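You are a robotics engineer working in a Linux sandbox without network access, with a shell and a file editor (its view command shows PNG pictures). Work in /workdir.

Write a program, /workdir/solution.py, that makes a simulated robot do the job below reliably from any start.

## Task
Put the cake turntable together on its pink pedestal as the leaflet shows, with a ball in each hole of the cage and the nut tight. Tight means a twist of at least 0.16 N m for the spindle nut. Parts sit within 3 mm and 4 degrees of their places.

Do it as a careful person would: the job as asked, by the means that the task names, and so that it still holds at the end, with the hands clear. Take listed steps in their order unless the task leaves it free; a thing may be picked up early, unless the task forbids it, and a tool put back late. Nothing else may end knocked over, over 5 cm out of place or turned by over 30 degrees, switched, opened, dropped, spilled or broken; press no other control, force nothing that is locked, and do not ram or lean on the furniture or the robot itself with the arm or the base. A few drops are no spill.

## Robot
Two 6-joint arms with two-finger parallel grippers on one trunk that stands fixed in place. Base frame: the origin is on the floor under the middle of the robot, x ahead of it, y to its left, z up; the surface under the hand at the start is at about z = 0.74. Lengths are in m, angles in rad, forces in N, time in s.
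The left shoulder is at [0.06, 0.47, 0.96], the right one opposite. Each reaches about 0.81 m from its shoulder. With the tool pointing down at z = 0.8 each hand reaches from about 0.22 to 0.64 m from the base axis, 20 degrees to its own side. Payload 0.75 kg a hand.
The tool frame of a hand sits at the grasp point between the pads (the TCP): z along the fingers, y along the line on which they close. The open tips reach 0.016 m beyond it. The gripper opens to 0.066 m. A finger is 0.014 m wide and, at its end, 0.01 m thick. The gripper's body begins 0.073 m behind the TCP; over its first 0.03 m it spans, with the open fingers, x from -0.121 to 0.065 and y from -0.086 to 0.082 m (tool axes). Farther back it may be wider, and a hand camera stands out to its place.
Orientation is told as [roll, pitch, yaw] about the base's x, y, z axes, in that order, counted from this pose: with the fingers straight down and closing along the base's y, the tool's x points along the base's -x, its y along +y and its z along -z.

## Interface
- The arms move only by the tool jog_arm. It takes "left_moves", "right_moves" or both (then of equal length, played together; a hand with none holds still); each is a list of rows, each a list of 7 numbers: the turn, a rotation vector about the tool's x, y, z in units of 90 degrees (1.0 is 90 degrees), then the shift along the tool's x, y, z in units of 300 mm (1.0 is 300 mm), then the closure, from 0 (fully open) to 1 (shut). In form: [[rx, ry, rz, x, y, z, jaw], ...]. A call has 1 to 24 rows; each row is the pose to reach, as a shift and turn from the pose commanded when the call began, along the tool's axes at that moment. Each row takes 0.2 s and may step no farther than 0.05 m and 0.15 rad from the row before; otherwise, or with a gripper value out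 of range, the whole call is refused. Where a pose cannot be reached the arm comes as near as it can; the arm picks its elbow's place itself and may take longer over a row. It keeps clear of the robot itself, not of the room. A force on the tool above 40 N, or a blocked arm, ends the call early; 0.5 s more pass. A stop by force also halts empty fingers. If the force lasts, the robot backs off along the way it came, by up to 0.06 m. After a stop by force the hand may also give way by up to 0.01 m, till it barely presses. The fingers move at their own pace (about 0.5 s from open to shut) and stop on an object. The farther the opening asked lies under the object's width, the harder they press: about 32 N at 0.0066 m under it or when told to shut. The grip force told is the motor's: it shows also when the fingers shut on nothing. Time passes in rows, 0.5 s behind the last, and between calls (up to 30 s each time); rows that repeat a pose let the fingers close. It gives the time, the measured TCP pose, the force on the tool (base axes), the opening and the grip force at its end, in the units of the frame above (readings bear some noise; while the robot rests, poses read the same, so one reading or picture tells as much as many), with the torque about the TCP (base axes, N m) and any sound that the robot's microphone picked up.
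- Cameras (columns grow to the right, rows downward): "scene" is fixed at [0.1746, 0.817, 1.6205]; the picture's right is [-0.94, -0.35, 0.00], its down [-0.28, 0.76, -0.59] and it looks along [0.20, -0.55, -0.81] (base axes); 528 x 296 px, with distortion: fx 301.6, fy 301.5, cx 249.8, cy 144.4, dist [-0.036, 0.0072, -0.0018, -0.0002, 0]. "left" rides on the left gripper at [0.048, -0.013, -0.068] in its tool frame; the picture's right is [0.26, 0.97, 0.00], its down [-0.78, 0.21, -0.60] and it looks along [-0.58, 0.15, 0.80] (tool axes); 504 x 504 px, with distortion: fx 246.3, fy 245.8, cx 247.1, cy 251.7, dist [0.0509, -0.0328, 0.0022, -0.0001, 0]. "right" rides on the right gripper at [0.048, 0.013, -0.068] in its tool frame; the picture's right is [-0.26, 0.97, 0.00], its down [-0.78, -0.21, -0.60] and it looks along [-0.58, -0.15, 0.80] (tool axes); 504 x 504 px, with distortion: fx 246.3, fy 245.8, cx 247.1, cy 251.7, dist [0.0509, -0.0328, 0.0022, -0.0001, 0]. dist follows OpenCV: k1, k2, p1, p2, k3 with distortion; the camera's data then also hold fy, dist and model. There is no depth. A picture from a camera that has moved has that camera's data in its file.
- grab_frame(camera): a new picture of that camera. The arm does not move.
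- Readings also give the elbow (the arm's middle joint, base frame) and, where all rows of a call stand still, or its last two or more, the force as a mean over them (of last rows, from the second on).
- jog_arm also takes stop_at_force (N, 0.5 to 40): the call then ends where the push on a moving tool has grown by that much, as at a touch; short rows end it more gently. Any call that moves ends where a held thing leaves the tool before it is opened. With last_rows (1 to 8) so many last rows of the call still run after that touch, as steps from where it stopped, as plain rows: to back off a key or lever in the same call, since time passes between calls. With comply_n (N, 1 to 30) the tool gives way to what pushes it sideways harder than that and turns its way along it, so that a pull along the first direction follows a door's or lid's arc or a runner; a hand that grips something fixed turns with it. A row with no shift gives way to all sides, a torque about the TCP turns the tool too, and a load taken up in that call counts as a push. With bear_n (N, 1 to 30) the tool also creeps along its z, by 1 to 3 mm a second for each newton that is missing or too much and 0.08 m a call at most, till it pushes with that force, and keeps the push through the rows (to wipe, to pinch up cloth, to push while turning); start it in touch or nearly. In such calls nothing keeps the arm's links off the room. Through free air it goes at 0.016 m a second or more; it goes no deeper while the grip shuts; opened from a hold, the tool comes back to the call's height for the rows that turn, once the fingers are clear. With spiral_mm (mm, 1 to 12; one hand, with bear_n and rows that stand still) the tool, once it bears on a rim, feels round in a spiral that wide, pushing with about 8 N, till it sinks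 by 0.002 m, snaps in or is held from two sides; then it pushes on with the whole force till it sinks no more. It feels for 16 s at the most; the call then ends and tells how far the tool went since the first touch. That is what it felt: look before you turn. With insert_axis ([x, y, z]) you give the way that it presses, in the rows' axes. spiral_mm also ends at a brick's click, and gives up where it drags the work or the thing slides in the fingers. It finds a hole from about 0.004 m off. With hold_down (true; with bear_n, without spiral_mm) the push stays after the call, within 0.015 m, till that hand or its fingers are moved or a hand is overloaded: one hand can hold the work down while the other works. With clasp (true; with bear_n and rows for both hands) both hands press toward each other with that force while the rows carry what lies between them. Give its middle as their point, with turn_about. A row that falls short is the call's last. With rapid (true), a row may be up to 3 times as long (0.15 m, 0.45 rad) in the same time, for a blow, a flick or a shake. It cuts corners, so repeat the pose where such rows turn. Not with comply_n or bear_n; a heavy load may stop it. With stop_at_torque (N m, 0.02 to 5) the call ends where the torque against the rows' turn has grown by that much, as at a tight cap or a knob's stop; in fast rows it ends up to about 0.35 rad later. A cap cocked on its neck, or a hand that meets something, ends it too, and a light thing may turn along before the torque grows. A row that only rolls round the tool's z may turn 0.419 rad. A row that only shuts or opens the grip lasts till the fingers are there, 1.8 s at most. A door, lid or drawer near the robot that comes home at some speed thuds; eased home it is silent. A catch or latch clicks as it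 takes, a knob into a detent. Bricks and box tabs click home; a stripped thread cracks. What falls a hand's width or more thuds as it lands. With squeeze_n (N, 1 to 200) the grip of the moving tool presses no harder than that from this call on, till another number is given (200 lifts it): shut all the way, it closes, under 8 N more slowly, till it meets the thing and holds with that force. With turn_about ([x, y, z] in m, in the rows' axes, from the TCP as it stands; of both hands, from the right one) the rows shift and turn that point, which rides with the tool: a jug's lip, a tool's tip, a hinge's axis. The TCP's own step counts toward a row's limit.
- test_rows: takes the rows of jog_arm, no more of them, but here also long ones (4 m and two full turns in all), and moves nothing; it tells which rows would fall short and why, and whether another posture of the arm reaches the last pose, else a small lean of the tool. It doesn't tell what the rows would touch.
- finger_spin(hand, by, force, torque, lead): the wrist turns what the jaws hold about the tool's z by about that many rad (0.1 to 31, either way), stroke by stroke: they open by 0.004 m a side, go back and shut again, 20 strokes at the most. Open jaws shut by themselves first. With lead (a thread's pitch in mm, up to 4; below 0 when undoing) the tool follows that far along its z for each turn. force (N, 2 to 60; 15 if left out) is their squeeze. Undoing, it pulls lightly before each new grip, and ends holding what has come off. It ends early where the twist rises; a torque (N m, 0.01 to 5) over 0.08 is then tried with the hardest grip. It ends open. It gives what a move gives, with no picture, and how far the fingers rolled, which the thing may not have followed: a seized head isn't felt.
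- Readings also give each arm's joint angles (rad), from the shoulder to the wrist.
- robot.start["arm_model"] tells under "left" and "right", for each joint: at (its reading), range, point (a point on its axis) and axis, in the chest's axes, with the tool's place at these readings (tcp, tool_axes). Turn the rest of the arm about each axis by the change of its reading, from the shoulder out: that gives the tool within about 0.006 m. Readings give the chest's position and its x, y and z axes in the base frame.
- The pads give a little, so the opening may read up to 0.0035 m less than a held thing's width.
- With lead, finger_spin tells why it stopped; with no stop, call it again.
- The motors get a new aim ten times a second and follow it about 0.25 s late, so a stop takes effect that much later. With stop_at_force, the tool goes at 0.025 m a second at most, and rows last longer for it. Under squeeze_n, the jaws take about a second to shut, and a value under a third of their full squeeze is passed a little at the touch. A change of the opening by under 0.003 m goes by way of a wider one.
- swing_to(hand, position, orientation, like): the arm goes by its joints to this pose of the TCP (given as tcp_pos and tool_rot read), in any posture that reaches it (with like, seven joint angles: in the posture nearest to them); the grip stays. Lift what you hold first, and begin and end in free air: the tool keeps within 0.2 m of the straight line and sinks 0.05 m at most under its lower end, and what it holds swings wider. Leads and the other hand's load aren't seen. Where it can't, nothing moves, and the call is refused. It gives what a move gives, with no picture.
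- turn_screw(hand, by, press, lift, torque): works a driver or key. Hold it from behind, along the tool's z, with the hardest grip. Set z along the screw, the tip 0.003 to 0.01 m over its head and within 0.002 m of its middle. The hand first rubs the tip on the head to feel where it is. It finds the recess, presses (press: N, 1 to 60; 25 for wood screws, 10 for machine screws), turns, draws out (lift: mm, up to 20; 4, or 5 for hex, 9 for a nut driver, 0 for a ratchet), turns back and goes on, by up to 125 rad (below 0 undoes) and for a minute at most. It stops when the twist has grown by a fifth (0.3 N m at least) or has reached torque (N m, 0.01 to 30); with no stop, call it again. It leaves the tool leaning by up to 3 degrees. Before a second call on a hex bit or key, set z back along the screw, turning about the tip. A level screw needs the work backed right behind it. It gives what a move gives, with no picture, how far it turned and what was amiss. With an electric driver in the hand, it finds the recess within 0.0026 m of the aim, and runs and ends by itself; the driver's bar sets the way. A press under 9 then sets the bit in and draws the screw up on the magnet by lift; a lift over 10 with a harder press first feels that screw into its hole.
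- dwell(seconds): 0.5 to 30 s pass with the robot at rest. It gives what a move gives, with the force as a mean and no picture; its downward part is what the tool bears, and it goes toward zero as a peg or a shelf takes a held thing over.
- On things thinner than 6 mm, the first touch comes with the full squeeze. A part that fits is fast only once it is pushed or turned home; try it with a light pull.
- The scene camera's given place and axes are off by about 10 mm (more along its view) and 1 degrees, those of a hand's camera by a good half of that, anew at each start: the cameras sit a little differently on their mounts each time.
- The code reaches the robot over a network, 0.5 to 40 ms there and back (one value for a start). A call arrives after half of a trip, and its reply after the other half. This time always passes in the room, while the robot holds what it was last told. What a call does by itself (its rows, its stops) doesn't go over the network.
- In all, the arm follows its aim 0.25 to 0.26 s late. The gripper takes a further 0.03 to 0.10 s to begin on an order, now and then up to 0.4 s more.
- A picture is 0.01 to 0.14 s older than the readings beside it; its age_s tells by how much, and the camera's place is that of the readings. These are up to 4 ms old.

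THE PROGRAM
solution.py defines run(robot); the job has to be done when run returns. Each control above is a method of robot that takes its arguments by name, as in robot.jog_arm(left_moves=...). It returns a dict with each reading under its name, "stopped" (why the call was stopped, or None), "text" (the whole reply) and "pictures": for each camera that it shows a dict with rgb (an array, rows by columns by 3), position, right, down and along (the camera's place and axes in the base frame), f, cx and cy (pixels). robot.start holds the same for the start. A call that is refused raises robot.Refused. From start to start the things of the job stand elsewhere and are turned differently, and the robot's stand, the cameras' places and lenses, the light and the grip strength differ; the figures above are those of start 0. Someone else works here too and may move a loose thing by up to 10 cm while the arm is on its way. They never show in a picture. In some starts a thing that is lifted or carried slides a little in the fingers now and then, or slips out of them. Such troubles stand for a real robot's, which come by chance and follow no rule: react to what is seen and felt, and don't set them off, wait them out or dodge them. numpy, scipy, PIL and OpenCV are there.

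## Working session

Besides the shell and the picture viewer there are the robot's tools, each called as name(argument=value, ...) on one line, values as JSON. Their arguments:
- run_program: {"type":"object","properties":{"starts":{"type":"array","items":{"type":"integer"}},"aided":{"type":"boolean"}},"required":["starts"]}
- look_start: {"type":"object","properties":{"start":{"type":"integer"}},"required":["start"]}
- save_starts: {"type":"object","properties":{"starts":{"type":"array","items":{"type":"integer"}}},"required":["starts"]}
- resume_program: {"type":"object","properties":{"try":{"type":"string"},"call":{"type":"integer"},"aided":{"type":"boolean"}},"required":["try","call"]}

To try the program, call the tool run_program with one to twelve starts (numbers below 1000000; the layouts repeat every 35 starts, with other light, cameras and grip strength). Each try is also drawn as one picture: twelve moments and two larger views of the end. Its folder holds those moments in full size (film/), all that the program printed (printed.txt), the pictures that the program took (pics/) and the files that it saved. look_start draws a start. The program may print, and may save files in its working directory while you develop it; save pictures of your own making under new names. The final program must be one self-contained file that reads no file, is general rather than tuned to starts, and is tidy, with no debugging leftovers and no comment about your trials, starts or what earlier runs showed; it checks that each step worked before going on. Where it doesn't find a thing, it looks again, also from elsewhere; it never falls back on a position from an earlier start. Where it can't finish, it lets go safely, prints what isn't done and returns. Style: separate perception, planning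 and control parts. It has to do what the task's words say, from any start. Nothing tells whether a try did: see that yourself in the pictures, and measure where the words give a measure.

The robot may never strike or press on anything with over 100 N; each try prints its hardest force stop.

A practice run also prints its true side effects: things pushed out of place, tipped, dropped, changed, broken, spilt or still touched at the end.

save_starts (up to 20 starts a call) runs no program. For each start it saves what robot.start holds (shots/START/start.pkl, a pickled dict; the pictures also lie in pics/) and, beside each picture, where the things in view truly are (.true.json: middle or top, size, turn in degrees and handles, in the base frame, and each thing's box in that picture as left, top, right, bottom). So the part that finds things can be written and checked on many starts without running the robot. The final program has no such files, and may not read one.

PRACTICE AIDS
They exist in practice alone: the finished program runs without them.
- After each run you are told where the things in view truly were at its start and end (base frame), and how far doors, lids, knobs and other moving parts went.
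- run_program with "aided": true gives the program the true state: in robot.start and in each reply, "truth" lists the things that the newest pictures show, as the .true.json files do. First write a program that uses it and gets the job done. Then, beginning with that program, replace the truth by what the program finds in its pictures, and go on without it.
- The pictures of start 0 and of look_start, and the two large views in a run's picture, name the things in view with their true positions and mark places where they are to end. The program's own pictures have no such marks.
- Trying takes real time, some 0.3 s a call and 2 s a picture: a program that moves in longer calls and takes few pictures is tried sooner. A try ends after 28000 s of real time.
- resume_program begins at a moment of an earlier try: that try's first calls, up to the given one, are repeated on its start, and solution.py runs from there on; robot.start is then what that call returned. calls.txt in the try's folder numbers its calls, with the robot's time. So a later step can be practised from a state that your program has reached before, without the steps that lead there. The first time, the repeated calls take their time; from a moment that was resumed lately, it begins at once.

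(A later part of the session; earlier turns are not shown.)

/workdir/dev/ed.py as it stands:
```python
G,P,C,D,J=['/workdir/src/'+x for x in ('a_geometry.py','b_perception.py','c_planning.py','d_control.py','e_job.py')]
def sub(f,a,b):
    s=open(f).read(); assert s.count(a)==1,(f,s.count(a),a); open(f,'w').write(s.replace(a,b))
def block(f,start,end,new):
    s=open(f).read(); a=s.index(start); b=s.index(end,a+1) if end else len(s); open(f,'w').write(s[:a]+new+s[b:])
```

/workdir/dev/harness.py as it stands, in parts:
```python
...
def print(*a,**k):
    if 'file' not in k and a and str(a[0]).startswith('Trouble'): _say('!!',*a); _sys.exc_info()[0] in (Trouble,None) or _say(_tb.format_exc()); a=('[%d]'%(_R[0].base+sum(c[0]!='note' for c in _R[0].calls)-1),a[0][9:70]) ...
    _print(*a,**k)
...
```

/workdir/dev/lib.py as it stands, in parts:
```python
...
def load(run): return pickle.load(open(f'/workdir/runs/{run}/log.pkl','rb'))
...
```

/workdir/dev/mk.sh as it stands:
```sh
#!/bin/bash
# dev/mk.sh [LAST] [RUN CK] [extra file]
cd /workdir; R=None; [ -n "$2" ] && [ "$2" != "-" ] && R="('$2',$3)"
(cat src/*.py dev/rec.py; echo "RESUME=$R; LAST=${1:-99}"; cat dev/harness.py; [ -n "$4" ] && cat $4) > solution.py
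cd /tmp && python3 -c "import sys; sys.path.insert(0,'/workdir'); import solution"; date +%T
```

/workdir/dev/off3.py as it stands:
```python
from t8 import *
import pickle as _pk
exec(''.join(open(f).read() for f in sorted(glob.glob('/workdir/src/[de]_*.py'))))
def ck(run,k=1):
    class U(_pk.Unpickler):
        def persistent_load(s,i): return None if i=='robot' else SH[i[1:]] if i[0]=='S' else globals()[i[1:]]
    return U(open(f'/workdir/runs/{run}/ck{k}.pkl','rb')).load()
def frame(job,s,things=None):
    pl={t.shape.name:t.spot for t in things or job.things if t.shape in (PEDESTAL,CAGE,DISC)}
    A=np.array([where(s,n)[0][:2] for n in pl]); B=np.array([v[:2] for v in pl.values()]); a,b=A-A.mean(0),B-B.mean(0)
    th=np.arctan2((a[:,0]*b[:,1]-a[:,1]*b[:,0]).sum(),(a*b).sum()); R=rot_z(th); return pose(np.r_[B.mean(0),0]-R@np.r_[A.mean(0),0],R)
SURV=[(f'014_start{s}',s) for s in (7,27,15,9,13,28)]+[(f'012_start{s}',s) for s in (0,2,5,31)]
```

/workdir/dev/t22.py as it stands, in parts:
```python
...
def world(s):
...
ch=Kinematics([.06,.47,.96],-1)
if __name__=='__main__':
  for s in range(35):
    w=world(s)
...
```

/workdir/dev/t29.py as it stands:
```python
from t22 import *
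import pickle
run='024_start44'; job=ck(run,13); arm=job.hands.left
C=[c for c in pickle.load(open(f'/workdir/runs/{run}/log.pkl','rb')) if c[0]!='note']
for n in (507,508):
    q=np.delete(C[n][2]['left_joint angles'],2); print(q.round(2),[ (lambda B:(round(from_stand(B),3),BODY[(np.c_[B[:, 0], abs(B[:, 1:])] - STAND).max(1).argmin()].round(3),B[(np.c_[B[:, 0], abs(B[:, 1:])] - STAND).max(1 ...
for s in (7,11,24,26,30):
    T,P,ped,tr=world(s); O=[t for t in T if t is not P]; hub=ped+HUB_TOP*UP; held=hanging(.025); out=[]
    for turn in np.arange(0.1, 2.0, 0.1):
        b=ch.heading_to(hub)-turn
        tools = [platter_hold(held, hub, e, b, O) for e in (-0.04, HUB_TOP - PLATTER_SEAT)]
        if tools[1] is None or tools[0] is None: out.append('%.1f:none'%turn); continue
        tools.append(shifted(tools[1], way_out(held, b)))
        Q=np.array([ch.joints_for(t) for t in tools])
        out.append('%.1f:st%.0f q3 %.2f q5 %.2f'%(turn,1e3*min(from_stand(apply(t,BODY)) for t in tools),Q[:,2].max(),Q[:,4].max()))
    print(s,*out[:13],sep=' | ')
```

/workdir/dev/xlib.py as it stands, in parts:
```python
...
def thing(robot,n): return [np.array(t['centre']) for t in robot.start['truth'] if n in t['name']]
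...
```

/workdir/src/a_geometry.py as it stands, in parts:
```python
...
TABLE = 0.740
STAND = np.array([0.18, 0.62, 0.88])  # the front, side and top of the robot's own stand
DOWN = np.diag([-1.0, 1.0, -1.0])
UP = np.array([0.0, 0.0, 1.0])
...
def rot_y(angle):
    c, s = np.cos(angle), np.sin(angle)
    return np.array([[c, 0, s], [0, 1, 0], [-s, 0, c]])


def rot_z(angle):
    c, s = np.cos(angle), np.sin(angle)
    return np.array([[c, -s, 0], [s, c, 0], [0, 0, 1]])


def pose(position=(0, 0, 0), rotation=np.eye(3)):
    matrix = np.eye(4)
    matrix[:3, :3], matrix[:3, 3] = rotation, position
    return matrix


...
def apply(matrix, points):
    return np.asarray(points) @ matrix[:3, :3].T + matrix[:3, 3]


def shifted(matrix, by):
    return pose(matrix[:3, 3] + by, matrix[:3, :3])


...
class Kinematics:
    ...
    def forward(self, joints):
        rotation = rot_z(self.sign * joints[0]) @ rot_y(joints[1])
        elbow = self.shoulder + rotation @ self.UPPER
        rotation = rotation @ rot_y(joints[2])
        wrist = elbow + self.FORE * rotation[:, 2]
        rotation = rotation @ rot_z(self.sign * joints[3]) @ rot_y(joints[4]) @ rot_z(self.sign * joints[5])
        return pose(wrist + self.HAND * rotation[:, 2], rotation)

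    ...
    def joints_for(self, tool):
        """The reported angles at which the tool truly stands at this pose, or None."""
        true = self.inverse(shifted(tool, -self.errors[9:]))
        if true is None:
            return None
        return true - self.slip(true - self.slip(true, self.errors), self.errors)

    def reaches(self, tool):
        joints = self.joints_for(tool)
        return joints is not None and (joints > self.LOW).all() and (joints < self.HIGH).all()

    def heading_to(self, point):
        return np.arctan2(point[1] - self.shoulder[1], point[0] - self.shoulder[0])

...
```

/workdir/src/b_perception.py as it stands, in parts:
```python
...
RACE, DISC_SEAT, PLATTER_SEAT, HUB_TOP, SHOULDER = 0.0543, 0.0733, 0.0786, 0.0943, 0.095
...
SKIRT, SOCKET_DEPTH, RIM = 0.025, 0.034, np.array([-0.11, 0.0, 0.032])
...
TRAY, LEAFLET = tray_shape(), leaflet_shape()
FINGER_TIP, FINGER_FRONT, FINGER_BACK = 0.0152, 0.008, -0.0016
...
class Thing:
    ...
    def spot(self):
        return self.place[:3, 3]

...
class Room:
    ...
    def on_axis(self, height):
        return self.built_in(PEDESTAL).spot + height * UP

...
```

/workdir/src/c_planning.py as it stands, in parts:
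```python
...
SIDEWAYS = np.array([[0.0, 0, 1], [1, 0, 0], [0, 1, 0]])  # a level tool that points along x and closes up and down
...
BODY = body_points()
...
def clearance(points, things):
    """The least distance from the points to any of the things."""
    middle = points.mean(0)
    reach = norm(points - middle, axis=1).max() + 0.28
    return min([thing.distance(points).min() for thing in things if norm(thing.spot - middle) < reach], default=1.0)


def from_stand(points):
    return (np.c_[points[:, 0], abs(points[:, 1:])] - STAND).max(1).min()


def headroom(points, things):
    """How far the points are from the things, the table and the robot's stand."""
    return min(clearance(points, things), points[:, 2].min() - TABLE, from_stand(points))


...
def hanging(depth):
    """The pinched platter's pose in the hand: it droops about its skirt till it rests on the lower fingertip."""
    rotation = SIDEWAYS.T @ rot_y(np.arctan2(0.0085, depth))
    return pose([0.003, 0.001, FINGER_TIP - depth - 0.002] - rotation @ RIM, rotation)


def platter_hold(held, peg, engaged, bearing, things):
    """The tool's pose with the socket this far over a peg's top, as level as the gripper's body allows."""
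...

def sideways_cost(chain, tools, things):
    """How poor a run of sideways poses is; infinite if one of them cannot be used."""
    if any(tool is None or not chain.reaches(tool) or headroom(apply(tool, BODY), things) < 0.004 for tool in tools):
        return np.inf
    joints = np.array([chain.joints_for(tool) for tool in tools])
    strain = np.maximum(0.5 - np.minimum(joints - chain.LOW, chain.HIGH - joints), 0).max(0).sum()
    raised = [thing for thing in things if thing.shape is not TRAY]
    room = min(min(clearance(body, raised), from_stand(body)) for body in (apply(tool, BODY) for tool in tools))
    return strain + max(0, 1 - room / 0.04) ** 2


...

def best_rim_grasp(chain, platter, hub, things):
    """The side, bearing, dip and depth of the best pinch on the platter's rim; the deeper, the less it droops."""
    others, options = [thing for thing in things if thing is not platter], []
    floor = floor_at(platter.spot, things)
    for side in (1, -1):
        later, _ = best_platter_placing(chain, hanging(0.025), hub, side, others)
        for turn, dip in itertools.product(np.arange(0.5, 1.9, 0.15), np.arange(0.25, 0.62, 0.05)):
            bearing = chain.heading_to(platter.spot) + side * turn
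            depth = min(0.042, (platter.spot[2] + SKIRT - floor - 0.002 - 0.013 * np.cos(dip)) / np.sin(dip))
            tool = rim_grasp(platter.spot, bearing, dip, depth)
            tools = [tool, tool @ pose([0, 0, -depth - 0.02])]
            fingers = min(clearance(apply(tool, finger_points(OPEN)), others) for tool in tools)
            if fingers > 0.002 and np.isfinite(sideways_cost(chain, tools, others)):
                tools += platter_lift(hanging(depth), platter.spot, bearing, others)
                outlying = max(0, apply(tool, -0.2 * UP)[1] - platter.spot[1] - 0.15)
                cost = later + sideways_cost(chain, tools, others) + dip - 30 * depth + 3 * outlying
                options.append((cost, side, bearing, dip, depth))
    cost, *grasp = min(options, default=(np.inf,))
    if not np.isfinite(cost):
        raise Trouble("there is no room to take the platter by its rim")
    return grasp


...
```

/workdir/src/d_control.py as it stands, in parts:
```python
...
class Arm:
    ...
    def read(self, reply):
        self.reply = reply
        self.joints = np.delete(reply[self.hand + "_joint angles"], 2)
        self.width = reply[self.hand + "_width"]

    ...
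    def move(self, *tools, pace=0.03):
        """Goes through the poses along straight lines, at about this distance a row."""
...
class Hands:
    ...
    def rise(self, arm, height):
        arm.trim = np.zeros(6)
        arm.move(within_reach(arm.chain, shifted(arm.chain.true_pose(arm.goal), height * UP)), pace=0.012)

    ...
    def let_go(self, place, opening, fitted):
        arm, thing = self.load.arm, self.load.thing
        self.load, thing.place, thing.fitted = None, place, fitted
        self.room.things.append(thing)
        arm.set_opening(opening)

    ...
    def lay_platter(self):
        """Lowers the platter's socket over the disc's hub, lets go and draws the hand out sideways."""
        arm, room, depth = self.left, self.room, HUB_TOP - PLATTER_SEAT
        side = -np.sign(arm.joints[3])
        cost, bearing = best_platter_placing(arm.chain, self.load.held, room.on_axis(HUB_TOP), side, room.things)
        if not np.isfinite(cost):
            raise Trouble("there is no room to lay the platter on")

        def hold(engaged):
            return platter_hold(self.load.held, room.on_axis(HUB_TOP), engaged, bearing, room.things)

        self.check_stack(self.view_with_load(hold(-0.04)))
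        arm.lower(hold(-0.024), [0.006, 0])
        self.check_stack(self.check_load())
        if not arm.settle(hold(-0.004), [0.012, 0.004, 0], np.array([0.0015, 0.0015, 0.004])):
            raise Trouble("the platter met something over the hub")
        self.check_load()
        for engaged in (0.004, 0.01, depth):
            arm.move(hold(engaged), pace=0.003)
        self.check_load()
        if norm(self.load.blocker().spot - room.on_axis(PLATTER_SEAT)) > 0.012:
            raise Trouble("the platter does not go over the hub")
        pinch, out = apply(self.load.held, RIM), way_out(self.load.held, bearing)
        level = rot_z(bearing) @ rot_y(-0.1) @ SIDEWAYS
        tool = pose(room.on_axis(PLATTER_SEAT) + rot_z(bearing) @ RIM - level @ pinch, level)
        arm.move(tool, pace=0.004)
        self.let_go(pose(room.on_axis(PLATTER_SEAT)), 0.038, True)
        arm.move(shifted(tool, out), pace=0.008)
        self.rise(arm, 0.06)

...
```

```bash
cd /workdir/dev && export OMP_NUM_THREADS=1 OPENBLAS_NUM_THREADS=1 && sed -i 's/STAND = np.array(\[0.18,/STAND = np.array([0.168,/' ../src/a_geometry.py && python3 - <<'EOF'
s=open('t29.py').read()
s=s.replace("Q=np.array([ch.joints_for(t) for t in tools])","Q=[ch.joints_for(t) for t in tools]\n        if any(q is None for q in Q): out.append('%.1f:X'%turn); continue\n        Q=np.array(Q)").replace("for n in (507,508):","for n in ():").replace("'%.1f:st%.0f q3 %.2f q5 %.2f'","'%.1f:st%.0f q%.2f %.2f %.2f %.2f'").replace("Q[:,2].max(),Q[:,4].max()","Q[:,1].max(),Q[:,2].max(),abs(Q[:,3]).max(),Q[:,4].max()").replace("print(s,*out[:13]","print(s,ped.round(2),*out[:15]")
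open('t29.py','w').write(s)
EOF
python3 t29.py
```

```text
7 | [0.45 0.1  0.74] | 0.1:st5 q0.92 2.45 2.94 2.08 | 0.2:st19 q0.91 2.42 2.74 2.01 | 0.3:st36 q0.90 2.36 2.55 1.94 | 0.4:st56 q0.89 2.28 2.39 1.87 | 0.5:st77 q0.90 2.19 2.24 1.83 | 0.6:st101 q0.92 2.08 2.11 1.80 | 0.7:st126 q0.94 1.98 2.00 1.79 | 0.8:st153 q0.97 1.86 1.91 1.80 | 0.9:st169 q1.00 1.74 1.83 1.82 | 1.0:st185 q0.99 1.60 1.77 1.84 | 1.1:st203 q1.01 1.45 1.72 1.88 | 1.2:st221 q1.11 1.29 1.68 1.93 | 1.3:st240 q1.31 1.10 1.67 2.02 | 1.4:st259 q1.49 0.87 1.69 2.07 | 1.5:X
11 | [0.43 0.25 0.74] | 0.1:st-14 q0.51 2.93 2.88 1.76 | 0.2:st-12 q0.60 2.86 2.59 1.83 | 0.3:st-13 q1.01 2.63 2.28 2.09 | 0.4:st0 q0.96 2.56 2.11 1.99 | 0.5:st16 q0.92 2.48 1.97 1.93 | 0.6:st35 q0.90 2.39 1.86 1.89 | 0.7:st56 q0.89 2.30 1.76 1.88 | 0.8:st78 q0.90 2.19 1.68 1.88 | 0.9:st103 q0.92 2.09 1.61 1.90 | 1.0:st129 q0.95 1.97 1.55 1.93 | 1.1:st149 q0.99 1.85 1.50 1.97 | 1.2:st166 q1.02 1.73 1.47 2.01 | 1.3:st183 q1.00 1.60 1.44 2.06 | 1.4:st201 q1.15 1.47 1.42 2.14 | 1.5:st220 q1.23 1.32 1.42 2.21
24 | [0.37 0.23 0.74] | 0.1:none | 0.2:none | 0.3:none | 0.4:none | 0.5:none | 0.6:st-0 q0.91 2.49 1.71 1.91 | 0.7:st23 q0.89 2.39 1.63 1.90 | 0.8:st48 q0.89 2.29 1.56 1.90 | 0.9:st75 q0.90 2.19 1.50 1.92 | 1.0:st92 q0.92 2.09 1.45 1.95 | 1.1:st108 q0.95 1.98 1.40 1.98 | 1.2:st126 q0.99 1.86 1.37 2.03 | 1.3:st144 q1.04 1.75 1.34 2.08 | 1.4:st163 q1.09 1.63 1.32 2.15 | 1.5:st182 q1.15 1.50 1.31 2.21
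26 | [0.38 0.28 0.74] | 0.1:none | 0.2:none | 0.3:none | 0.4:none | 0.5:none | 0.6:st-12 q0.73 2.55 1.64 1.86 | 0.7:st5 q0.90 2.44 1.55 1.90 | 0.8:st28 q0.89 2.34 1.49 1.91 | 0.9:st53 q0.90 2.24 1.44 1.92 | 1.0:st80 q0.92 2.14 1.39 1.95 | 1.1:st99 q0.94 2.03 1.35 1.99 | 1.2:st115 q0.98 1.92 1.31 2.03 | 1.3:st132 q1.01 1.81 1.29 2.08 | 1.4:st150 q1.06 1.70 1.26 2.14 | 1.5:st169 q1.11 1.58 1.25 2.21
30 | [0.39 0.14 0.74] | 0.1:none | 0.2:none | 0.3:st-12 q0.78 2.62 2.41 1.99 | 0.4:st4 q0.92 2.47 2.23 1.96 | 0.5:st26 q0.90 2.39 2.08 1.89 | 0.6:st49 q0.89 2.30 1.96 1.86 | 0.7:st75 q0.90 2.20 1.86 1.85 | 0.8:st100 q0.91 2.09 1.77 1.86 | 0.9:st116 q0.94 1.98 1.70 1.87 | 1.0:st133 q0.98 1.86 1.63 1.91 | 1.1:st150 q0.91 1.73 1.58 1.94 | 1.2:st169 q0.99 1.60 1.55 1.99 | 1.3:st188 q1.14 1.46 1.52 2.07 | 1.4:st207 q1.22 1.30 1.51 2.13 | 1.5:st226 q1.33 1.13 1.52 2.20
```

```bash
cd /workdir/dev && export OMP_NUM_THREADS=1 OPENBLAS_NUM_THREADS=1 && python3 - <<'EOF'
from ed import *
block(C,"def sideways_cost(","def best_rim_grasp(",'''def platter_release(held, hub, bearing):
    """The poses in which the hand lets the seated platter go, and in which it is out from under the skirt."""
    pinch, level = apply(held, RIM), rot_z(bearing) @ rot_y(-0.1) @ SIDEWAYS
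    tool = pose(hub + (PLATTER_SEAT - HUB_TOP) * UP + rot_z(bearing) @ RIM - level @ pinch, level)
    return [tool, shifted(tool, rot_z(bearing) @ [pinch[2] - FINGER_TIP - 0.016, 0, 0])]


def sideways_cost(chain, tools, things):
    """How poor a run of sideways poses is; infinite if one of them cannot be used."""
    if any(tool is None or not chain.reaches(tool) for tool in tools):
        return np.inf
    bodies, joints = [apply(tool, BODY) for tool in tools], np.array([chain.joints_for(tool) for tool in tools])
    guard = min(from_stand(apply(chain.forward(angles), BODY)) for angles in joints)  # the robot goes by its readings
    if min(guard, *(headroom(body, things) for body in bodies)) < 0.004:
        return np.inf
    strain = np.maximum(0.5 - np.minimum(joints - chain.LOW, chain.HIGH - joints), 0).max(0).sum()
    raised = [thing for thing in things if thing.shape is not TRAY]
    return strain + max(0, 1 - min(guard, *(clearance(body, raised) for body in bodies)) / 0.04) ** 2


def best_platter_placing(chain, held, hub, side, things):
    """The cost and bearing for lowering the platter on the hub, the hand coming from the given side."""
    options = []
    for bearing in chain.heading_to(hub) + side * np.arange(0.3, 2.0, 0.1):
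        tools = [platter_hold(held, hub, engaged, bearing, things) for engaged in (-0.04, HUB_TOP - PLATTER_SEAT)]
        if tools[1] is not None:
            tilt = np.arccos(min(1, (tools[1] @ held)[2, 2]))
            options.append((sideways_cost(chain, tools + platter_release(held, hub, bearing), things) + 3 * tilt, bearing))
    return min(options, default=(np.inf, 0.0))


''')
block(D,"        pinch, out = apply(self.load.held, RIM)","        self.rise(arm, 0.06)",'''        level, out = platter_release(self.load.held, room.on_axis(HUB_TOP), bearing)
        arm.move(level, pace=0.004)
        self.let_go(pose(room.on_axis(PLATTER_SEAT)), 0.038, True)
        arm.move(out, pace=0.008)
''')
s=open('t22.py').read().replace("for s in range(35):","for s in [int(a) for a in __import__('sys').argv[1:]] or range(35):")
open('t22.py','w').write(s)
EOF
timeout 560 python3 t22.py 7 11 24 26 30 33 19 | cut -c1-150
```

```text
7 there is no room to take the platter by its rim
11 0 [0.49 0.6  0.77] -1 turn -1.0 dip 0.35 depth 42 [-0.9  0.7  2.   1.4  1.3  2. ] tilt0 0.33 | 0.3 turn -0.7 [-0.1  0.8  2.2  1.8  1.8  1.6] 0.00 5
24 1 [0.38 0.49 0.74] -1 turn -1.4 dip 0.45 depth 25 [-0.8  0.7  1.9  0.9  1.4  2. ] tilt0 0.34 | 0.7 turn -0.8 [-0.2  0.9  2.2  1.5  1.9  1.6] 0.04 1
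26 1 [0.37 0.6  0.74] -1 turn -1.4 dip 0.45 depth 25 [-1.2  0.7  1.9  0.9  1.4  2. ] tilt0 0.42 | 0.7 turn -0.9 [-0.3  0.9  2.2  1.4  1.9  1.7] 0.04 3
30 there is no room to take the platter by its rim
33 0 [0.49 0.49 0.77] -1 turn -0.8 dip 0.35 depth 42 [-0.7  0.6  2.2  1.6  1.2  1.9] tilt0 0.34 | 0.3 turn -0.6 [0.2 0.9 2.1 2.1 1.7 1.8] 0.00 5.3s
19 0 [0.49 0.59 0.77] -1 turn -1.0 dip 0.35 depth 42 [-0.9  0.7  2.   1.4  1.3  2. ] tilt0 0.33 | 0.3 turn -0.7 [-0.1  0.9  2.2  1.8  1.7  1.7] 0.00 5
```

```bash
cd /workdir/dev && export OMP_NUM_THREADS=1 OPENBLAS_NUM_THREADS=1 && cat > t29.py <<'EOF'
from t22 import *
for s in (7,30):
    T,P,ped,tr=world(s); O=[t for t in T if t is not P]; hub=ped+HUB_TOP*UP; held=hanging(.025); out=[]
    for turn in np.arange(0.3, 1.4, 0.1):
        b=ch.heading_to(hub)-turn
        tools = [platter_hold(held, hub, e, b, O) for e in (-0.04, HUB_TOP - PLATTER_SEAT)]
        if tools[1] is None or tools[0] is None: out.append('%.1f:none'%turn); continue
        tools+=platter_release(held,hub,b)
        out.append('%.1f: %s %s'%(turn,[int(1e3*headroom(apply(t,BODY),O)) for t in tools],[int(ch.reaches(t)) for t in tools]))
    print(s,ped.round(2),*out[:15],[(t.shape.name,t.spot.round(2)) for t in O if not t.fitted],sep=' | ')
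EOF
python3 t29.py
```

```text
7 | [0.45 0.1  0.74] | 0.3: [42, 6, 2, 2] [1, 1, 1, 1] | 0.4: [42, 6, 2, 5] [1, 1, 1, 1] | 0.5: [42, 6, 2, 2] [1, 1, 1, 1] | 0.6: [42, 6, 2, 5] [1, 1, 1, 1] | 0.7: [42, 6, 2, 6] [1, 1, 1, 1] | 0.8: [42, 6, 2, 11] [1, 1, 1, 1] | 0.9: [42, 6, 2, 11] [1, 1, 1, 1] | 1.0: [16, 7, 2, -4] [1, 1, 1, 1] | 1.1: [7, 9, 0, -10] [1, 1, 1, 1] | 1.2: [11, 7, 2, -4] [1, 1, 1, 1] | 1.3: [26, 6, 2, 4] [1, 0, 0, 0] | [('tray', array([ 0.51, -0.2 ,  0.74])), ('tray', array([0.5 , 0.42, 0.74])), ('post', array([0.55, 0.42, 0.74]))]
30 | [0.39 0.14 0.74] | 0.3: [7, 6, 2, -14] [1, 1, 1, 1] | 0.4: [20, 6, 2, 2] [1, 1, 1, 1] | 0.5: [37, 6, 2, 2] [1, 1, 1, 1] | 0.6: [42, 6, 2, 5] [1, 1, 1, 1] | 0.7: [42, 6, 2, 8] [1, 1, 1, 1] | 0.8: [42, 6, 2, 11] [1, 1, 1, 1] | 0.9: [42, 6, 2, 7] [1, 1, 1, 1] | 1.0: [21, 6, 2, -4] [1, 1, 1, 1] | 1.1: [11, 9, 0, -5] [1, 1, 1, 1] | 1.2: [13, 6, 2, -4] [1, 1, 1, 1] | 1.3: [28, 6, 2, 2] [1, 1, 1, 1] | [('tray', array([ 0.46, -0.14,  0.74])), ('tray', array([0.46, 0.46, 0.74])), ('post', array([0.5 , 0.46, 0.74]))]
```

```bash
cd /workdir/dev && export OMP_NUM_THREADS=1 OPENBLAS_NUM_THREADS=1 && python3 - <<'EOF'
from ed import *
sub(C,"rot_z(bearing) @ rot_y(-0.1) @ SIDEWAYS","rot_z(bearing) @ rot_y(-0.03) @ SIDEWAYS")
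EOF
timeout 560 python3 t22.py 7 11 24 26 30 22 28 | cut -c1-150; cd ..; dev/mk.sh 99
```

```text
7 1 [0.41 0.5  0.74] -1 turn -1.2 dip 0.45 depth 25 [-0.9  0.7  2.   1.   1.3  2. ] tilt0 0.34 | 0.5 turn -0.6 [0.3 0.9 2.  2.1 1.8 1.8] 0.04 2.2s
11 0 [0.49 0.6  0.77] -1 turn -1.0 dip 0.35 depth 42 [-0.9  0.7  2.   1.4  1.3  2. ] tilt0 0.33 | 0.3 turn -0.7 [-0.1  0.8  2.2  1.8  1.8  1.6] 0.00 4
24 1 [0.38 0.49 0.74] -1 turn -1.4 dip 0.45 depth 25 [-0.8  0.7  1.9  0.9  1.4  2. ] tilt0 0.34 | 0.7 turn -0.8 [-0.2  0.9  2.2  1.5  1.9  1.6] 0.04 1
26 1 [0.37 0.6  0.74] -1 turn -1.4 dip 0.45 depth 25 [-1.2  0.7  1.9  0.9  1.4  2. ] tilt0 0.42 | 0.7 turn -0.9 [-0.3  0.9  2.2  1.4  1.9  1.7] 0.04 2
30 0 [0.5  0.46 0.77] -1 turn -0.7 dip 0.35 depth 42 [-0.6  0.6  2.3  1.8  1.2  1.8] tilt0 0.33 | 0.3 turn -0.7 [0.2 0.9 2.1 1.9 1.7 1.7] 0.00 4.2s
22 0 [0.38 0.67 0.74] -1 turn -1.2 dip 0.50 depth 31 [-1.2  0.7  1.9  1.   1.3  2. ] tilt0 0.32 | 0.5 turn -0.9 [-0.3  0.9  2.2  1.4  1.8  1.6] 0.02 2
28 0 [0.49 0.37 0.77] -1 turn -0.5 dip 0.35 depth 42 [-0.3  0.6  2.5  2.1  1.2  1.7] tilt0 0.34 | 0.4 turn -0.6 [0.4 0.8 2.2 2.  1.7 1.7] 0.04 6.3s
14:36:59
```

run_program(starts=[38,90,77,94,103,82,92,100,81,91,96,75])

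```text
start 38: the program ran to its end; ended at 1071 s after 644 calls; force stops 0; side effects: none; picture: runs/026_start38/film.png
truly, at the start (base frame, m): turntable pedestal middle [0.498, 0.299, 0.794], turned 38.0 degrees; brass bush middle [0.347, 0.577, 0.765], turned 57.0 degrees; ball cage middle [0.43, 0.06, 0.753], turned -90.0 degrees; steel ball middle [0.37, -0.052, 0.753], turned 165.0 degrees; steel ball middle [0.315, -0.009, 0.749], turned 59.0 degrees; steel ball middle [0.49, -0.097, 0.753], turned 126.0 degrees; steel ball middle [0.414, -0.174, 0.749], turned -170.0 degrees; steel ball middle [0.312, 0.047, 0.749], turned -60.0 degrees; steel ball middle [0.601, -0.119, 0.753], turned 104.0 degrees; bearing disc middle [0.59, 0.06, 0.754], turned -90.0 degrees; turntable platter middle [0.54, 0.631, 0.789], turned -94.0 degrees; spindle nut middle [0.573, 0.454, 0.746], turned 148.0 degrees; bearing tray middle [0.51, 0.005, 0.746], turned -90.0 degrees
truly, at the end (base frame, m): turntable pedestal middle [0.5, 0.298, 0.794], turned 38.0 degrees; ball cage middle [0.499, 0.298, 0.804], turned -63.0 degrees; turntable platter middle [0.5, 0.298, 0.839], turned -140.0 degrees; platter tray middle [0.492, 0.634, 0.772], turned -94.0 degrees
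ok 13

start 90: the program ran to its end; ended at 1023 s after 506 calls; force stops 0; side effects: none; picture: runs/026_start90/film.png
truly, at the start (base frame, m): turntable pedestal middle [0.535, 0.129, 0.794], turned 136.0 degrees; brass bush middle [0.555, 0.284, 0.761], turned 89.0 degrees; ball cage middle [0.427, -0.072, 0.753], turned -4.0 degrees; steel ball middle [0.426, -0.339, 0.749], turned 4.0 degrees; steel ball middle [0.649, -0.193, 0.753], turned 161.0 degrees; steel ball middle [0.551, -0.232, 0.756], turned 159.0 degrees; steel ball middle [0.353, 0.146, 0.749], turned -16.0 degrees; steel ball middle [0.486, -0.301, 0.749], turned 46.0 degrees; steel ball middle [0.445, -0.223, 0.753], turned 123.0 degrees; bearing disc middle [0.59, -0.09, 0.754], turned -90.0 degrees; turntable platter middle [0.555, 0.465, 0.789], turned -90.0 degrees; spindle nut middle [0.319, 0.537, 0.746], turned -16.0 degrees; bearing tray middle [0.51, -0.145, 0.746], turned -90.0 degrees
truly, at the end (base frame, m): turntable pedestal middle [0.535, 0.129, 0.794], turned 135.0 degrees; brass bush middle [0.535, 0.129, 0.816], turned 75.0 degrees; ball cage middle [0.534, 0.129, 0.804], turned 13.0 degrees; bearing disc middle [0.534, 0.129, 0.824], turned -39.0 degrees; turntable platter middle [0.555, 0.465, 0.789], turned -90.0 degrees; spindle nut middle [0.316, 0.536, 0.746], turned -18.0 degrees; platter tray middle [0.51, 0.465, 0.772], turned -90.0 degrees
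[402] the left hand does not reach there. [405] 'NoneType' object is not subscriptable. [422] the pedestal is not where it was. [451] the left hand does not reach there. [468] the pedestal is not where it was. [493] the pedestal is not where it was. FAILED 11 starting the nut

start 77: the program ran to its end; ended at 1089 s after 657 calls; force stops 0; side effects: none; picture: runs/026_start77/film.png
truly, at the start (base frame, m): turntable pedestal middle [0.446, 0.099, 0.794], turned 173.0 degrees; brass bush middle [0.593, 0.147, 0.761], turned -79.0 degrees; ball cage middle [0.43, -0.14, 0.753], turned -90.0 degrees; steel ball middle [0.513, -0.285, 0.753], turned 42.0 degrees; steel ball middle [0.374, -0.381, 0.749], turned -136.0 degrees; steel ball middle [0.304, -0.173, 0.749], turned -154.0 degrees; steel ball middle [0.316, -0.073, 0.749], turned 37.0 degrees; steel ball middle [0.619, 0.083, 0.749], turned 36.0 degrees; steel ball middle [0.586, 0.0, 0.749], turned -83.0 degrees; bearing disc middle [0.59, -0.14, 0.754], turned -90.0 degrees; turntable platter middle [0.411, 0.505, 0.763], turned 164.0 degrees; spindle nut middle [0.314, 0.39, 0.746], turned 47.0 degrees; bearing tray middle [0.51, -0.195, 0.746], turned -90.0 degrees; platter tray middle [0.505, 0.421, 0.772], turned -92.0 degrees
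truly, at the end (base frame, m): turntable pedestal middle [0.446, 0.098, 0.794], turned 173.0 degrees; turntable platter middle [0.446, 0.097, 0.839], turned 165.0 degrees; platter tray middle [0.505, 0.421, 0.772], turned -92.0 degrees; bearing tray middle [0.51, -0.195, 0.746], turned -90.0 degrees
ok 13

start 94: the program ran to its end; ended at 865 s after 451 calls; force stops 0; side effects: none; picture: runs/026_start94/film.png
truly, at the start (base frame, m): turntable pedestal middle [0.369, 0.228, 0.794], turned -2.0 degrees; brass bush middle [0.347, 0.648, 0.765], turned -37.0 degrees; ball cage middle [0.375, -0.004, 0.753], turned -160.0 degrees; steel ball middle [0.563, -0.086, 0.753], turned 36.0 degrees; steel ball middle [0.564, 0.122, 0.749], turned 162.0 degrees; steel ball middle [0.559, -0.232, 0.749], turned -118.0 degrees; steel ball middle [0.522, 0.224, 0.749], turned 138.0 degrees; steel ball middle [0.587, -0.126, 0.753], turned -13.0 degrees; steel ball middle [0.38, -0.216, 0.749], turned 150.0 degrees; bearing disc middle [0.54, 0.01, 0.754], turned -90.0 degrees; turntable platter middle [0.38, 0.488, 0.763], turned -1.0 degrees; bearing tray middle [0.46, -0.045, 0.746], turned -90.0 degrees
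truly, at the end (base frame, m): turntable pedestal middle [0.369, 0.228, 0.794], turned -2.0 degrees; brass bush middle [0.37, 0.228, 0.816], turned -110.0 degrees; ball cage middle [0.37, 0.229, 0.804], turned -139.0 degrees; bearing disc middle [0.369, 0.228, 0.824], turned -71.0 degrees; turntable platter middle [0.38, 0.488, 0.763], turned -1.0 degrees; platter tray middle [0.448, 0.576, 0.772], turned -90.0 degrees
[350] no nut can be found. [370] no nut can be found. [390] no nut can be found. [410] no nut can be found. [430] no nut can be found. [450] no nut can be found. FAILED 11 starting the nut

start 103: the program ran to its end; ended at 504 s after 227 calls; force stops 0; side effects: none; picture: runs/026_start103/film.png
truly, at the start (base frame, m): turntable pedestal middle [0.474, 0.146, 0.794], turned 175.0 degrees; brass bush middle [0.328, 0.499, 0.765], turned 29.0 degrees; ball cage middle [0.38, -0.09, 0.753], turned -90.0 degrees; steel ball middle [0.585, -0.257, 0.753], turned -109.0 degrees; steel ball middle [0.441, -0.21, 0.753], turned -106.0 degrees; steel ball middle [0.395, 0.018, 0.749], turned -164.0 degrees; steel ball middle [0.494, -0.353, 0.749], turned 40.0 degrees; steel ball middle [0.278, -0.046, 0.749], turned -65.0 degrees; steel ball middle [0.475, 0.005, 0.749], turned 169.0 degrees; bearing disc middle [0.54, -0.09, 0.754], turned -90.0 degrees; turntable platter middle [0.49, 0.493, 0.789], turned -92.0 degrees; spindle nut middle [0.55, 0.296, 0.746], turned -32.0 degrees; bearing tray middle [0.46, -0.145, 0.746], turned -90.0 degrees; turntable leaflet middle [0.742, 0.16, 0.873], turned -90.0 degrees
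truly, at the end (base frame, m): turntable pedestal middle [0.474, 0.146, 0.794], turned 175.0 degrees; brass bush middle [0.475, 0.146, 0.816], turned -21.0 degrees; ball cage middle [0.475, 0.145, 0.804], turned -70.0 degrees; steel ball middle [0.62, -0.251, 0.753], turned -60.0 degrees; steel ball middle [0.617, -0.19, 0.753], turned -76.0 degrees; steel ball middle [0.521, 0.138, 0.804], turned -116.0 degrees; steel ball middle [0.494, -0.353, 0.749], turned 40.0 degrees; steel ball middle [0.271, -0.047, 0.749], turned -74.0 degrees; steel ball middle [0.505, 0.182, 0.804], turned 169.0 degrees; bearing disc middle [0.537, -0.08, 0.754], turned -87.0 degrees; turntable platter middle [0.49, 0.493, 0.789], turned -92.0 degrees; spindle nut middle [0.55, 0.296, 0.746], turned -32.0 degrees; platter tray middle [0.445, 0.495, 0.772], turned -92.0 degrees
[171] the fingers met something beside the ball. [185] the right arm stopped short (stopped in row 5 (right hand): t [200] the fingers met something beside the ball. [210] the fingers met something beside the ball. [217] the fingers met something beside the ball. [224] the fingers met something beside the ball. FAILED 5 ball 3

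start 82: the program ran to its end; ended at 1189 s after 689 calls; force stops 0; side effects: none; picture: runs/026_start82/film.png
truly, at the start (base frame, m): turntable pedestal middle [0.432, 0.143, 0.794], turned -25.0 degrees; brass bush middle [0.584, 0.254, 0.761], turned 16.0 degrees; ball cage middle [0.43, -0.09, 0.753], turned -90.0 degrees; steel ball middle [0.596, -0.354, 0.749], turned 112.0 degrees; steel ball middle [0.611, 0.054, 0.749], turned 125.0 degrees; steel ball middle [0.597, -0.265, 0.753], turned 21.0 degrees; steel ball middle [0.364, -0.323, 0.749], turned -153.0 degrees; steel ball middle [0.652, -0.24, 0.753], turned -134.0 degrees; steel ball middle [0.439, -0.181, 0.753], turned 81.0 degrees; bearing disc middle [0.59, -0.09, 0.754], turned -90.0 degrees; turntable platter middle [0.534, 0.513, 0.789], turned -91.0 degrees; spindle nut middle [0.391, 0.537, 0.75], turned 1.0 degrees; bearing tray middle [0.51, -0.145, 0.746], turned -90.0 degrees
truly, at the end (base frame, m): turntable platter middle [0.435, 0.14, 0.839], turned -133.0 degrees; platter tray middle [0.487, 0.514, 0.772], turned -91.0 degrees
ok 13

start 92: the program ran to its end; ended at 1367 s after 791 calls; force stops 1, the hardest at 40 N; side effects: none; picture: runs/026_start92/film.png
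truly, at the start (base frame, m): turntable pedestal middle [0.363, 0.283, 0.794], turned 88.0 degrees; brass bush middle [0.584, 0.456, 0.765], turned -36.0 degrees; ball cage middle [0.38, 0.01, 0.753], turned -90.0 degrees; steel ball middle [0.554, 0.18, 0.749], turned -121.0 degrees; steel ball middle [0.487, 0.27, 0.749], turned 175.0 degrees; steel ball middle [0.47, -0.146, 0.753], turned 96.0 degrees; steel ball middle [0.55, -0.119, 0.753], turned 14.0 degrees; steel ball middle [0.459, -0.254, 0.749], turned -104.0 degrees; steel ball middle [0.578, 0.111, 0.749], turned 167.0 degrees; bearing disc middle [0.54, 0.01, 0.754], turned -90.0 degrees; turntable platter middle [0.38, 0.668, 0.763], turned -145.0 degrees; spindle nut middle [0.59, 0.254, 0.746], turned -74.0 degrees; bearing tray middle [0.46, -0.045, 0.746], turned -90.0 degrees; platter tray middle [0.449, 0.567, 0.772], turned -91.0 degrees; turntable leaflet middle [0.747, 0.269, 0.873], turned -91.0 degrees
truly, at the end (base frame, m): turntable pedestal middle [0.364, 0.282, 0.794], turned 88.0 degrees; ball cage middle [0.364, 0.282, 0.804], turned -72.0 degrees; steel ball middle [0.333, 0.246, 0.804], turned 52.0 degrees; bearing disc middle [0.364, 0.282, 0.824], turned 2.0 degrees; turntable platter middle [0.364, 0.281, 0.839], turned 159.0 degrees; platter tray middle [0.449, 0.567, 0.772], turned -91.0 degrees
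[150] the left arm stopped short (stopped in row 5 (left hand): the [333] the nut is not where it was. [620] the platter is not on its seat. [654] the platter is not on its seat. [688] the platter is not on its seat. [722] the platter is not on its seat. [756] the platter is not on its seat. [790] the platter is not on its seat. FAILED 13 the platter

start 100: the program ran to its end; ended at 816 s after 402 calls; force stops 0; side effects: none; picture: runs/026_start100/film.png
truly, at the start (base frame, m): turntable pedestal middle [0.39, 0.14, 0.794], turned -163.0 degrees; brass bush middle [0.35, 0.555, 0.765], turned -56.0 degrees; ball cage middle [0.38, -0.09, 0.753], turned -90.0 degrees; steel ball middle [0.331, -0.329, 0.749], turned 86.0 degrees; steel ball middle [0.269, -0.225, 0.749], turned -26.0 degrees; steel ball middle [0.685, -0.194, 0.749], turned -86.0 degrees; steel ball middle [0.404, 0.049, 0.749], turned -168.0 degrees; steel ball middle [0.57, 0.125, 0.749], turned 114.0 degrees; steel ball middle [0.548, -0.237, 0.753], turned -84.0 degrees; bearing disc middle [0.54, -0.09, 0.754], turned -90.0 degrees; turntable platter middle [0.505, 0.465, 0.789], turned -90.0 degrees; spindle nut middle [0.528, 0.246, 0.746], turned -94.0 degrees; bearing tray middle [0.46, -0.145, 0.746], turned -90.0 degrees
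truly, at the end (base frame, m): turntable pedestal middle [0.39, 0.14, 0.794], turned -163.0 degrees; brass bush middle [0.39, 0.14, 0.816], turned -132.0 degrees; ball cage middle [0.389, 0.139, 0.804], turned -106.0 degrees; steel ball middle [0.377, 0.094, 0.804], turned -178.0 degrees; steel ball middle [0.357, 0.173, 0.804], turned 17.0 degrees; steel ball middle [0.344, 0.128, 0.804], turned 38.0 degrees; steel ball middle [0.434, 0.152, 0.804], turned -49.0 degrees; steel ball middle [0.401, 0.185, 0.804], turned 136.0 degrees; bearing disc middle [0.54, -0.09, 0.754], turned -90.0 degrees; turntable platter middle [0.505, 0.465, 0.789], turned -90.0 degrees; spindle nut middle [0.528, 0.246, 0.746], turned -94.0 degrees; platter tray middle [0.46, 0.465, 0.772], turned -90.0 degrees
[50] the left arm stopped short (stopped in row 7 (left hand): the [301] no ball can be found. [321] no ball can be found. [341] no ball can be found. [361] no ball can be found. [381] no ball can be found. [401] no ball can be found. FAILED 8 ball 6

start 81: the program ran to its end; ended at 1087 s after 660 calls; force stops 0; side effects: none; picture: runs/026_start81/film.png
truly, at the start (base frame, m): turntable pedestal middle [0.432, 0.251, 0.794], turned 158.0 degrees; brass bush middle [0.473, 0.39, 0.761], turned -164.0 degrees; ball cage middle [0.38, 0.01, 0.753], turned -90.0 degrees; steel ball middle [0.328, -0.248, 0.749], turned 40.0 degrees; steel ball middle [0.264, 0.276, 0.749], turned 124.0 degrees; steel ball middle [0.514, -0.098, 0.753], turned -56.0 degrees; steel ball middle [0.546, -0.133, 0.753], turned -71.0 degrees; steel ball middle [0.611, -0.099, 0.753], turned -177.0 degrees; steel ball middle [0.475, 0.112, 0.749], turned 178.0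 degrees; bearing disc middle [0.54, 0.01, 0.754], turned -90.0 degrees; turntable platter middle [0.491, 0.596, 0.789], turned -90.0 degrees; spindle nut middle [0.336, 0.412, 0.746], turned -147.0 degrees; bearing tray middle [0.46, -0.045, 0.746], turned -90.0 degrees
truly, at the end (base frame, m): turntable pedestal middle [0.433, 0.25, 0.794], turned 158.0 degrees; ball cage middle [0.433, 0.25, 0.804], turned -73.0 degrees; turntable platter middle [0.434, 0.249, 0.839], turned -120.0 degrees; platter tray middle [0.443, 0.597, 0.772], turned -90.0 degrees
[322] the disc is not where it was. ok 13

start 91: the program ran to its end; ended at 1067 s after 656 calls; force stops 0; side effects: none; picture: runs/026_start91/film.png
truly, at the start (base frame, m): turntable pedestal middle [0.562, 0.203, 0.794], turned -87.0 degrees; brass bush middle [0.456, 0.357, 0.761], turned -107.0 degrees; ball cage middle [0.43, 0.01, 0.753], turned -90.0 degrees; steel ball middle [0.338, 0.189, 0.749], turned -38.0 degrees; steel ball middle [0.544, -0.136, 0.756], turned -2.0 degrees; steel ball middle [0.518, -0.08, 0.753], turned 60.0 degrees; steel ball middle [0.316, -0.158, 0.749], turned -128.0 degrees; steel ball middle [0.448, -0.254, 0.749], turned -156.0 degrees; steel ball middle [0.39, 0.18, 0.749], turned -111.0 degrees; bearing disc middle [0.59, 0.01, 0.754], turned -90.0 degrees; turntable platter middle [0.426, 0.682, 0.763], turned -113.0 degrees; spindle nut middle [0.391, 0.273, 0.746], turned 6.0 degrees; bearing tray middle [0.51, -0.045, 0.746], turned -90.0 degrees
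truly, at the end (base frame, m): turntable pedestal middle [0.563, 0.203, 0.794], turned -87.0 degrees; ball cage middle [0.563, 0.203, 0.804], turned -61.0 degrees; bearing disc middle [0.564, 0.203, 0.824], turned 17.0 degrees; turntable platter middle [0.564, 0.203, 0.839], turned -154.0 degrees; platter tray middle [0.502, 0.597, 0.772], turned -88.0 degrees
[619] the platter is not on its seat. ok 13

start 96: the program ran to its end; ended at 1058 s after 647 calls; force stops 0; side effects: tt platter is still touched; picture: runs/026_start96/film.png
truly, at the start (base frame, m): turntable pedestal middle [0.38, 0.278, 0.794], turned -114.0 degrees; brass bush middle [0.349, 0.42, 0.761], turned 121.0 degrees; ball cage middle [0.394, 0.056, 0.753], turned 86.0 degrees; steel ball middle [0.324, -0.21, 0.749], turned -94.0 degrees; steel ball middle [0.471, -0.208, 0.749], turned 23.0 degrees; steel ball middle [0.453, -0.075, 0.753], turned 23.0 degrees; steel ball middle [0.613, -0.046, 0.753], turned -140.0 degrees; steel ball middle [0.406, -0.193, 0.749], turned 97.0 degrees; bearing disc middle [0.54, 0.06, 0.754], turned -90.0 degrees; turntable platter middle [0.369, 0.605, 0.763], turned 171.0 degrees; spindle nut middle [0.541, 0.594, 0.75], turned -44.0 degrees; bearing tray middle [0.46, 0.005, 0.746], turned -90.0 degrees; platter tray middle [0.449, 0.63, 0.772], turned -87.0 degrees; turntable leaflet middle [0.746, 0.319, 0.873], turned -90.0 degrees
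truly, at the end (base frame, m): turntable pedestal middle [0.38, 0.277, 0.794], turned -114.0 degrees; ball cage middle [0.38, 0.276, 0.804], turned 110.0 degrees; steel ball middle [0.349, 0.241, 0.804], turned -39.0 degrees; steel ball middle [0.333, 0.285, 0.804], turned 127.0 degrees; bearing disc middle [0.38, 0.277, 0.824], turned -55.0 degrees; turntable platter middle [0.365, 0.604, 0.896], turned 171.0 degrees; spindle nut middle [0.38, 0.277, 0.844], turned 79.0 degrees; platter tray middle [0.45, 0.63, 0.772], turned -87.0 degrees
[627] there is no clear way for the hand. [627] there is no clear way for the hand. [647] there is no clear way for the hand. [647] there is no clear way for the hand. [647] there is no clear way for the hand. [647] there is no clear way for the hand. FAILED 13 the platter
[647] there is no clear way for the hand. [647] there is no clear way for the hand. [647] there is no clear way for the hand. [647] there is no clear way for the hand. [647] there is no clear way for the hand. [647] there is no clear way for the hand.

start 75: the program ran to its end; ended at 437 s after 199 calls; force stops 0; side effects: none; picture: runs/026_start75/film.png
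truly, at the start (base frame, m): turntable pedestal middle [0.514, 0.181, 0.794], turned -129.0 degrees; brass bush middle [0.344, 0.315, 0.761], turned 25.0 degrees; ball cage middle [0.38, -0.09, 0.753], turned -90.0 degrees; steel ball middle [0.436, -0.217, 0.753], turned 74.0 degrees; steel ball middle [0.339, 0.094, 0.749], turned -161.0 degrees; steel ball middle [0.28, -0.104, 0.749], turned 68.0 degrees; steel ball middle [0.295, 0.101, 0.749], turned -84.0 degrees; steel ball middle [0.278, -0.238, 0.749], turned -76.0 degrees; bearing disc middle [0.54, -0.09, 0.754], turned -90.0 degrees; turntable platter middle [0.505, 0.465, 0.789], turned -90.0 degrees; spindle nut middle [0.354, 0.54, 0.75], turned 124.0 degrees; platter tray middle [0.46, 0.465, 0.772], turned -90.0 degrees; turntable leaflet middle [0.75, 0.213, 0.873], turned -90.0 degrees; bearing tray middle [0.46, -0.145, 0.746], turned -90.0 degrees
truly, at the end (base frame, m): turntable pedestal middle [0.514, 0.181, 0.794], turned -129.0 degrees; brass bush middle [0.514, 0.181, 0.816], turned 24.0 degrees; ball cage middle [0.513, 0.181, 0.804], turned -61.0 degrees; steel ball middle [0.586, -0.208, 0.753], turned 52.0 degrees; steel ball middle [0.561, 0.18, 0.804], turned -136.0 degrees; steel ball middle [0.33, 0.038, 0.749], turned 41.0 degrees; steel ball middle [0.537, 0.22, 0.804], turned -59.0 degrees; steel ball middle [0.386, -0.34, 0.749], turned 25.0 degrees; steel ball middle [0.278, -0.238, 0.749], turned -76.0 degrees; bearing disc middle [0.572, -0.059, 0.754], turned -116.0 degrees; turntable platter middle [0.505, 0.465, 0.789], turned -90.0 degrees; platter tray middle [0.46, 0.466, 0.772], turned -90.0 degrees
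[143] the fingers met something beside the ball. [168] the fingers met something beside the ball. [175] the fingers met something beside the ball. [182] the fingers met something beside the ball. [189] the fingers met something beside the ball. [196] the fingers met something beside the ball. FAILED 5 ball 3
```

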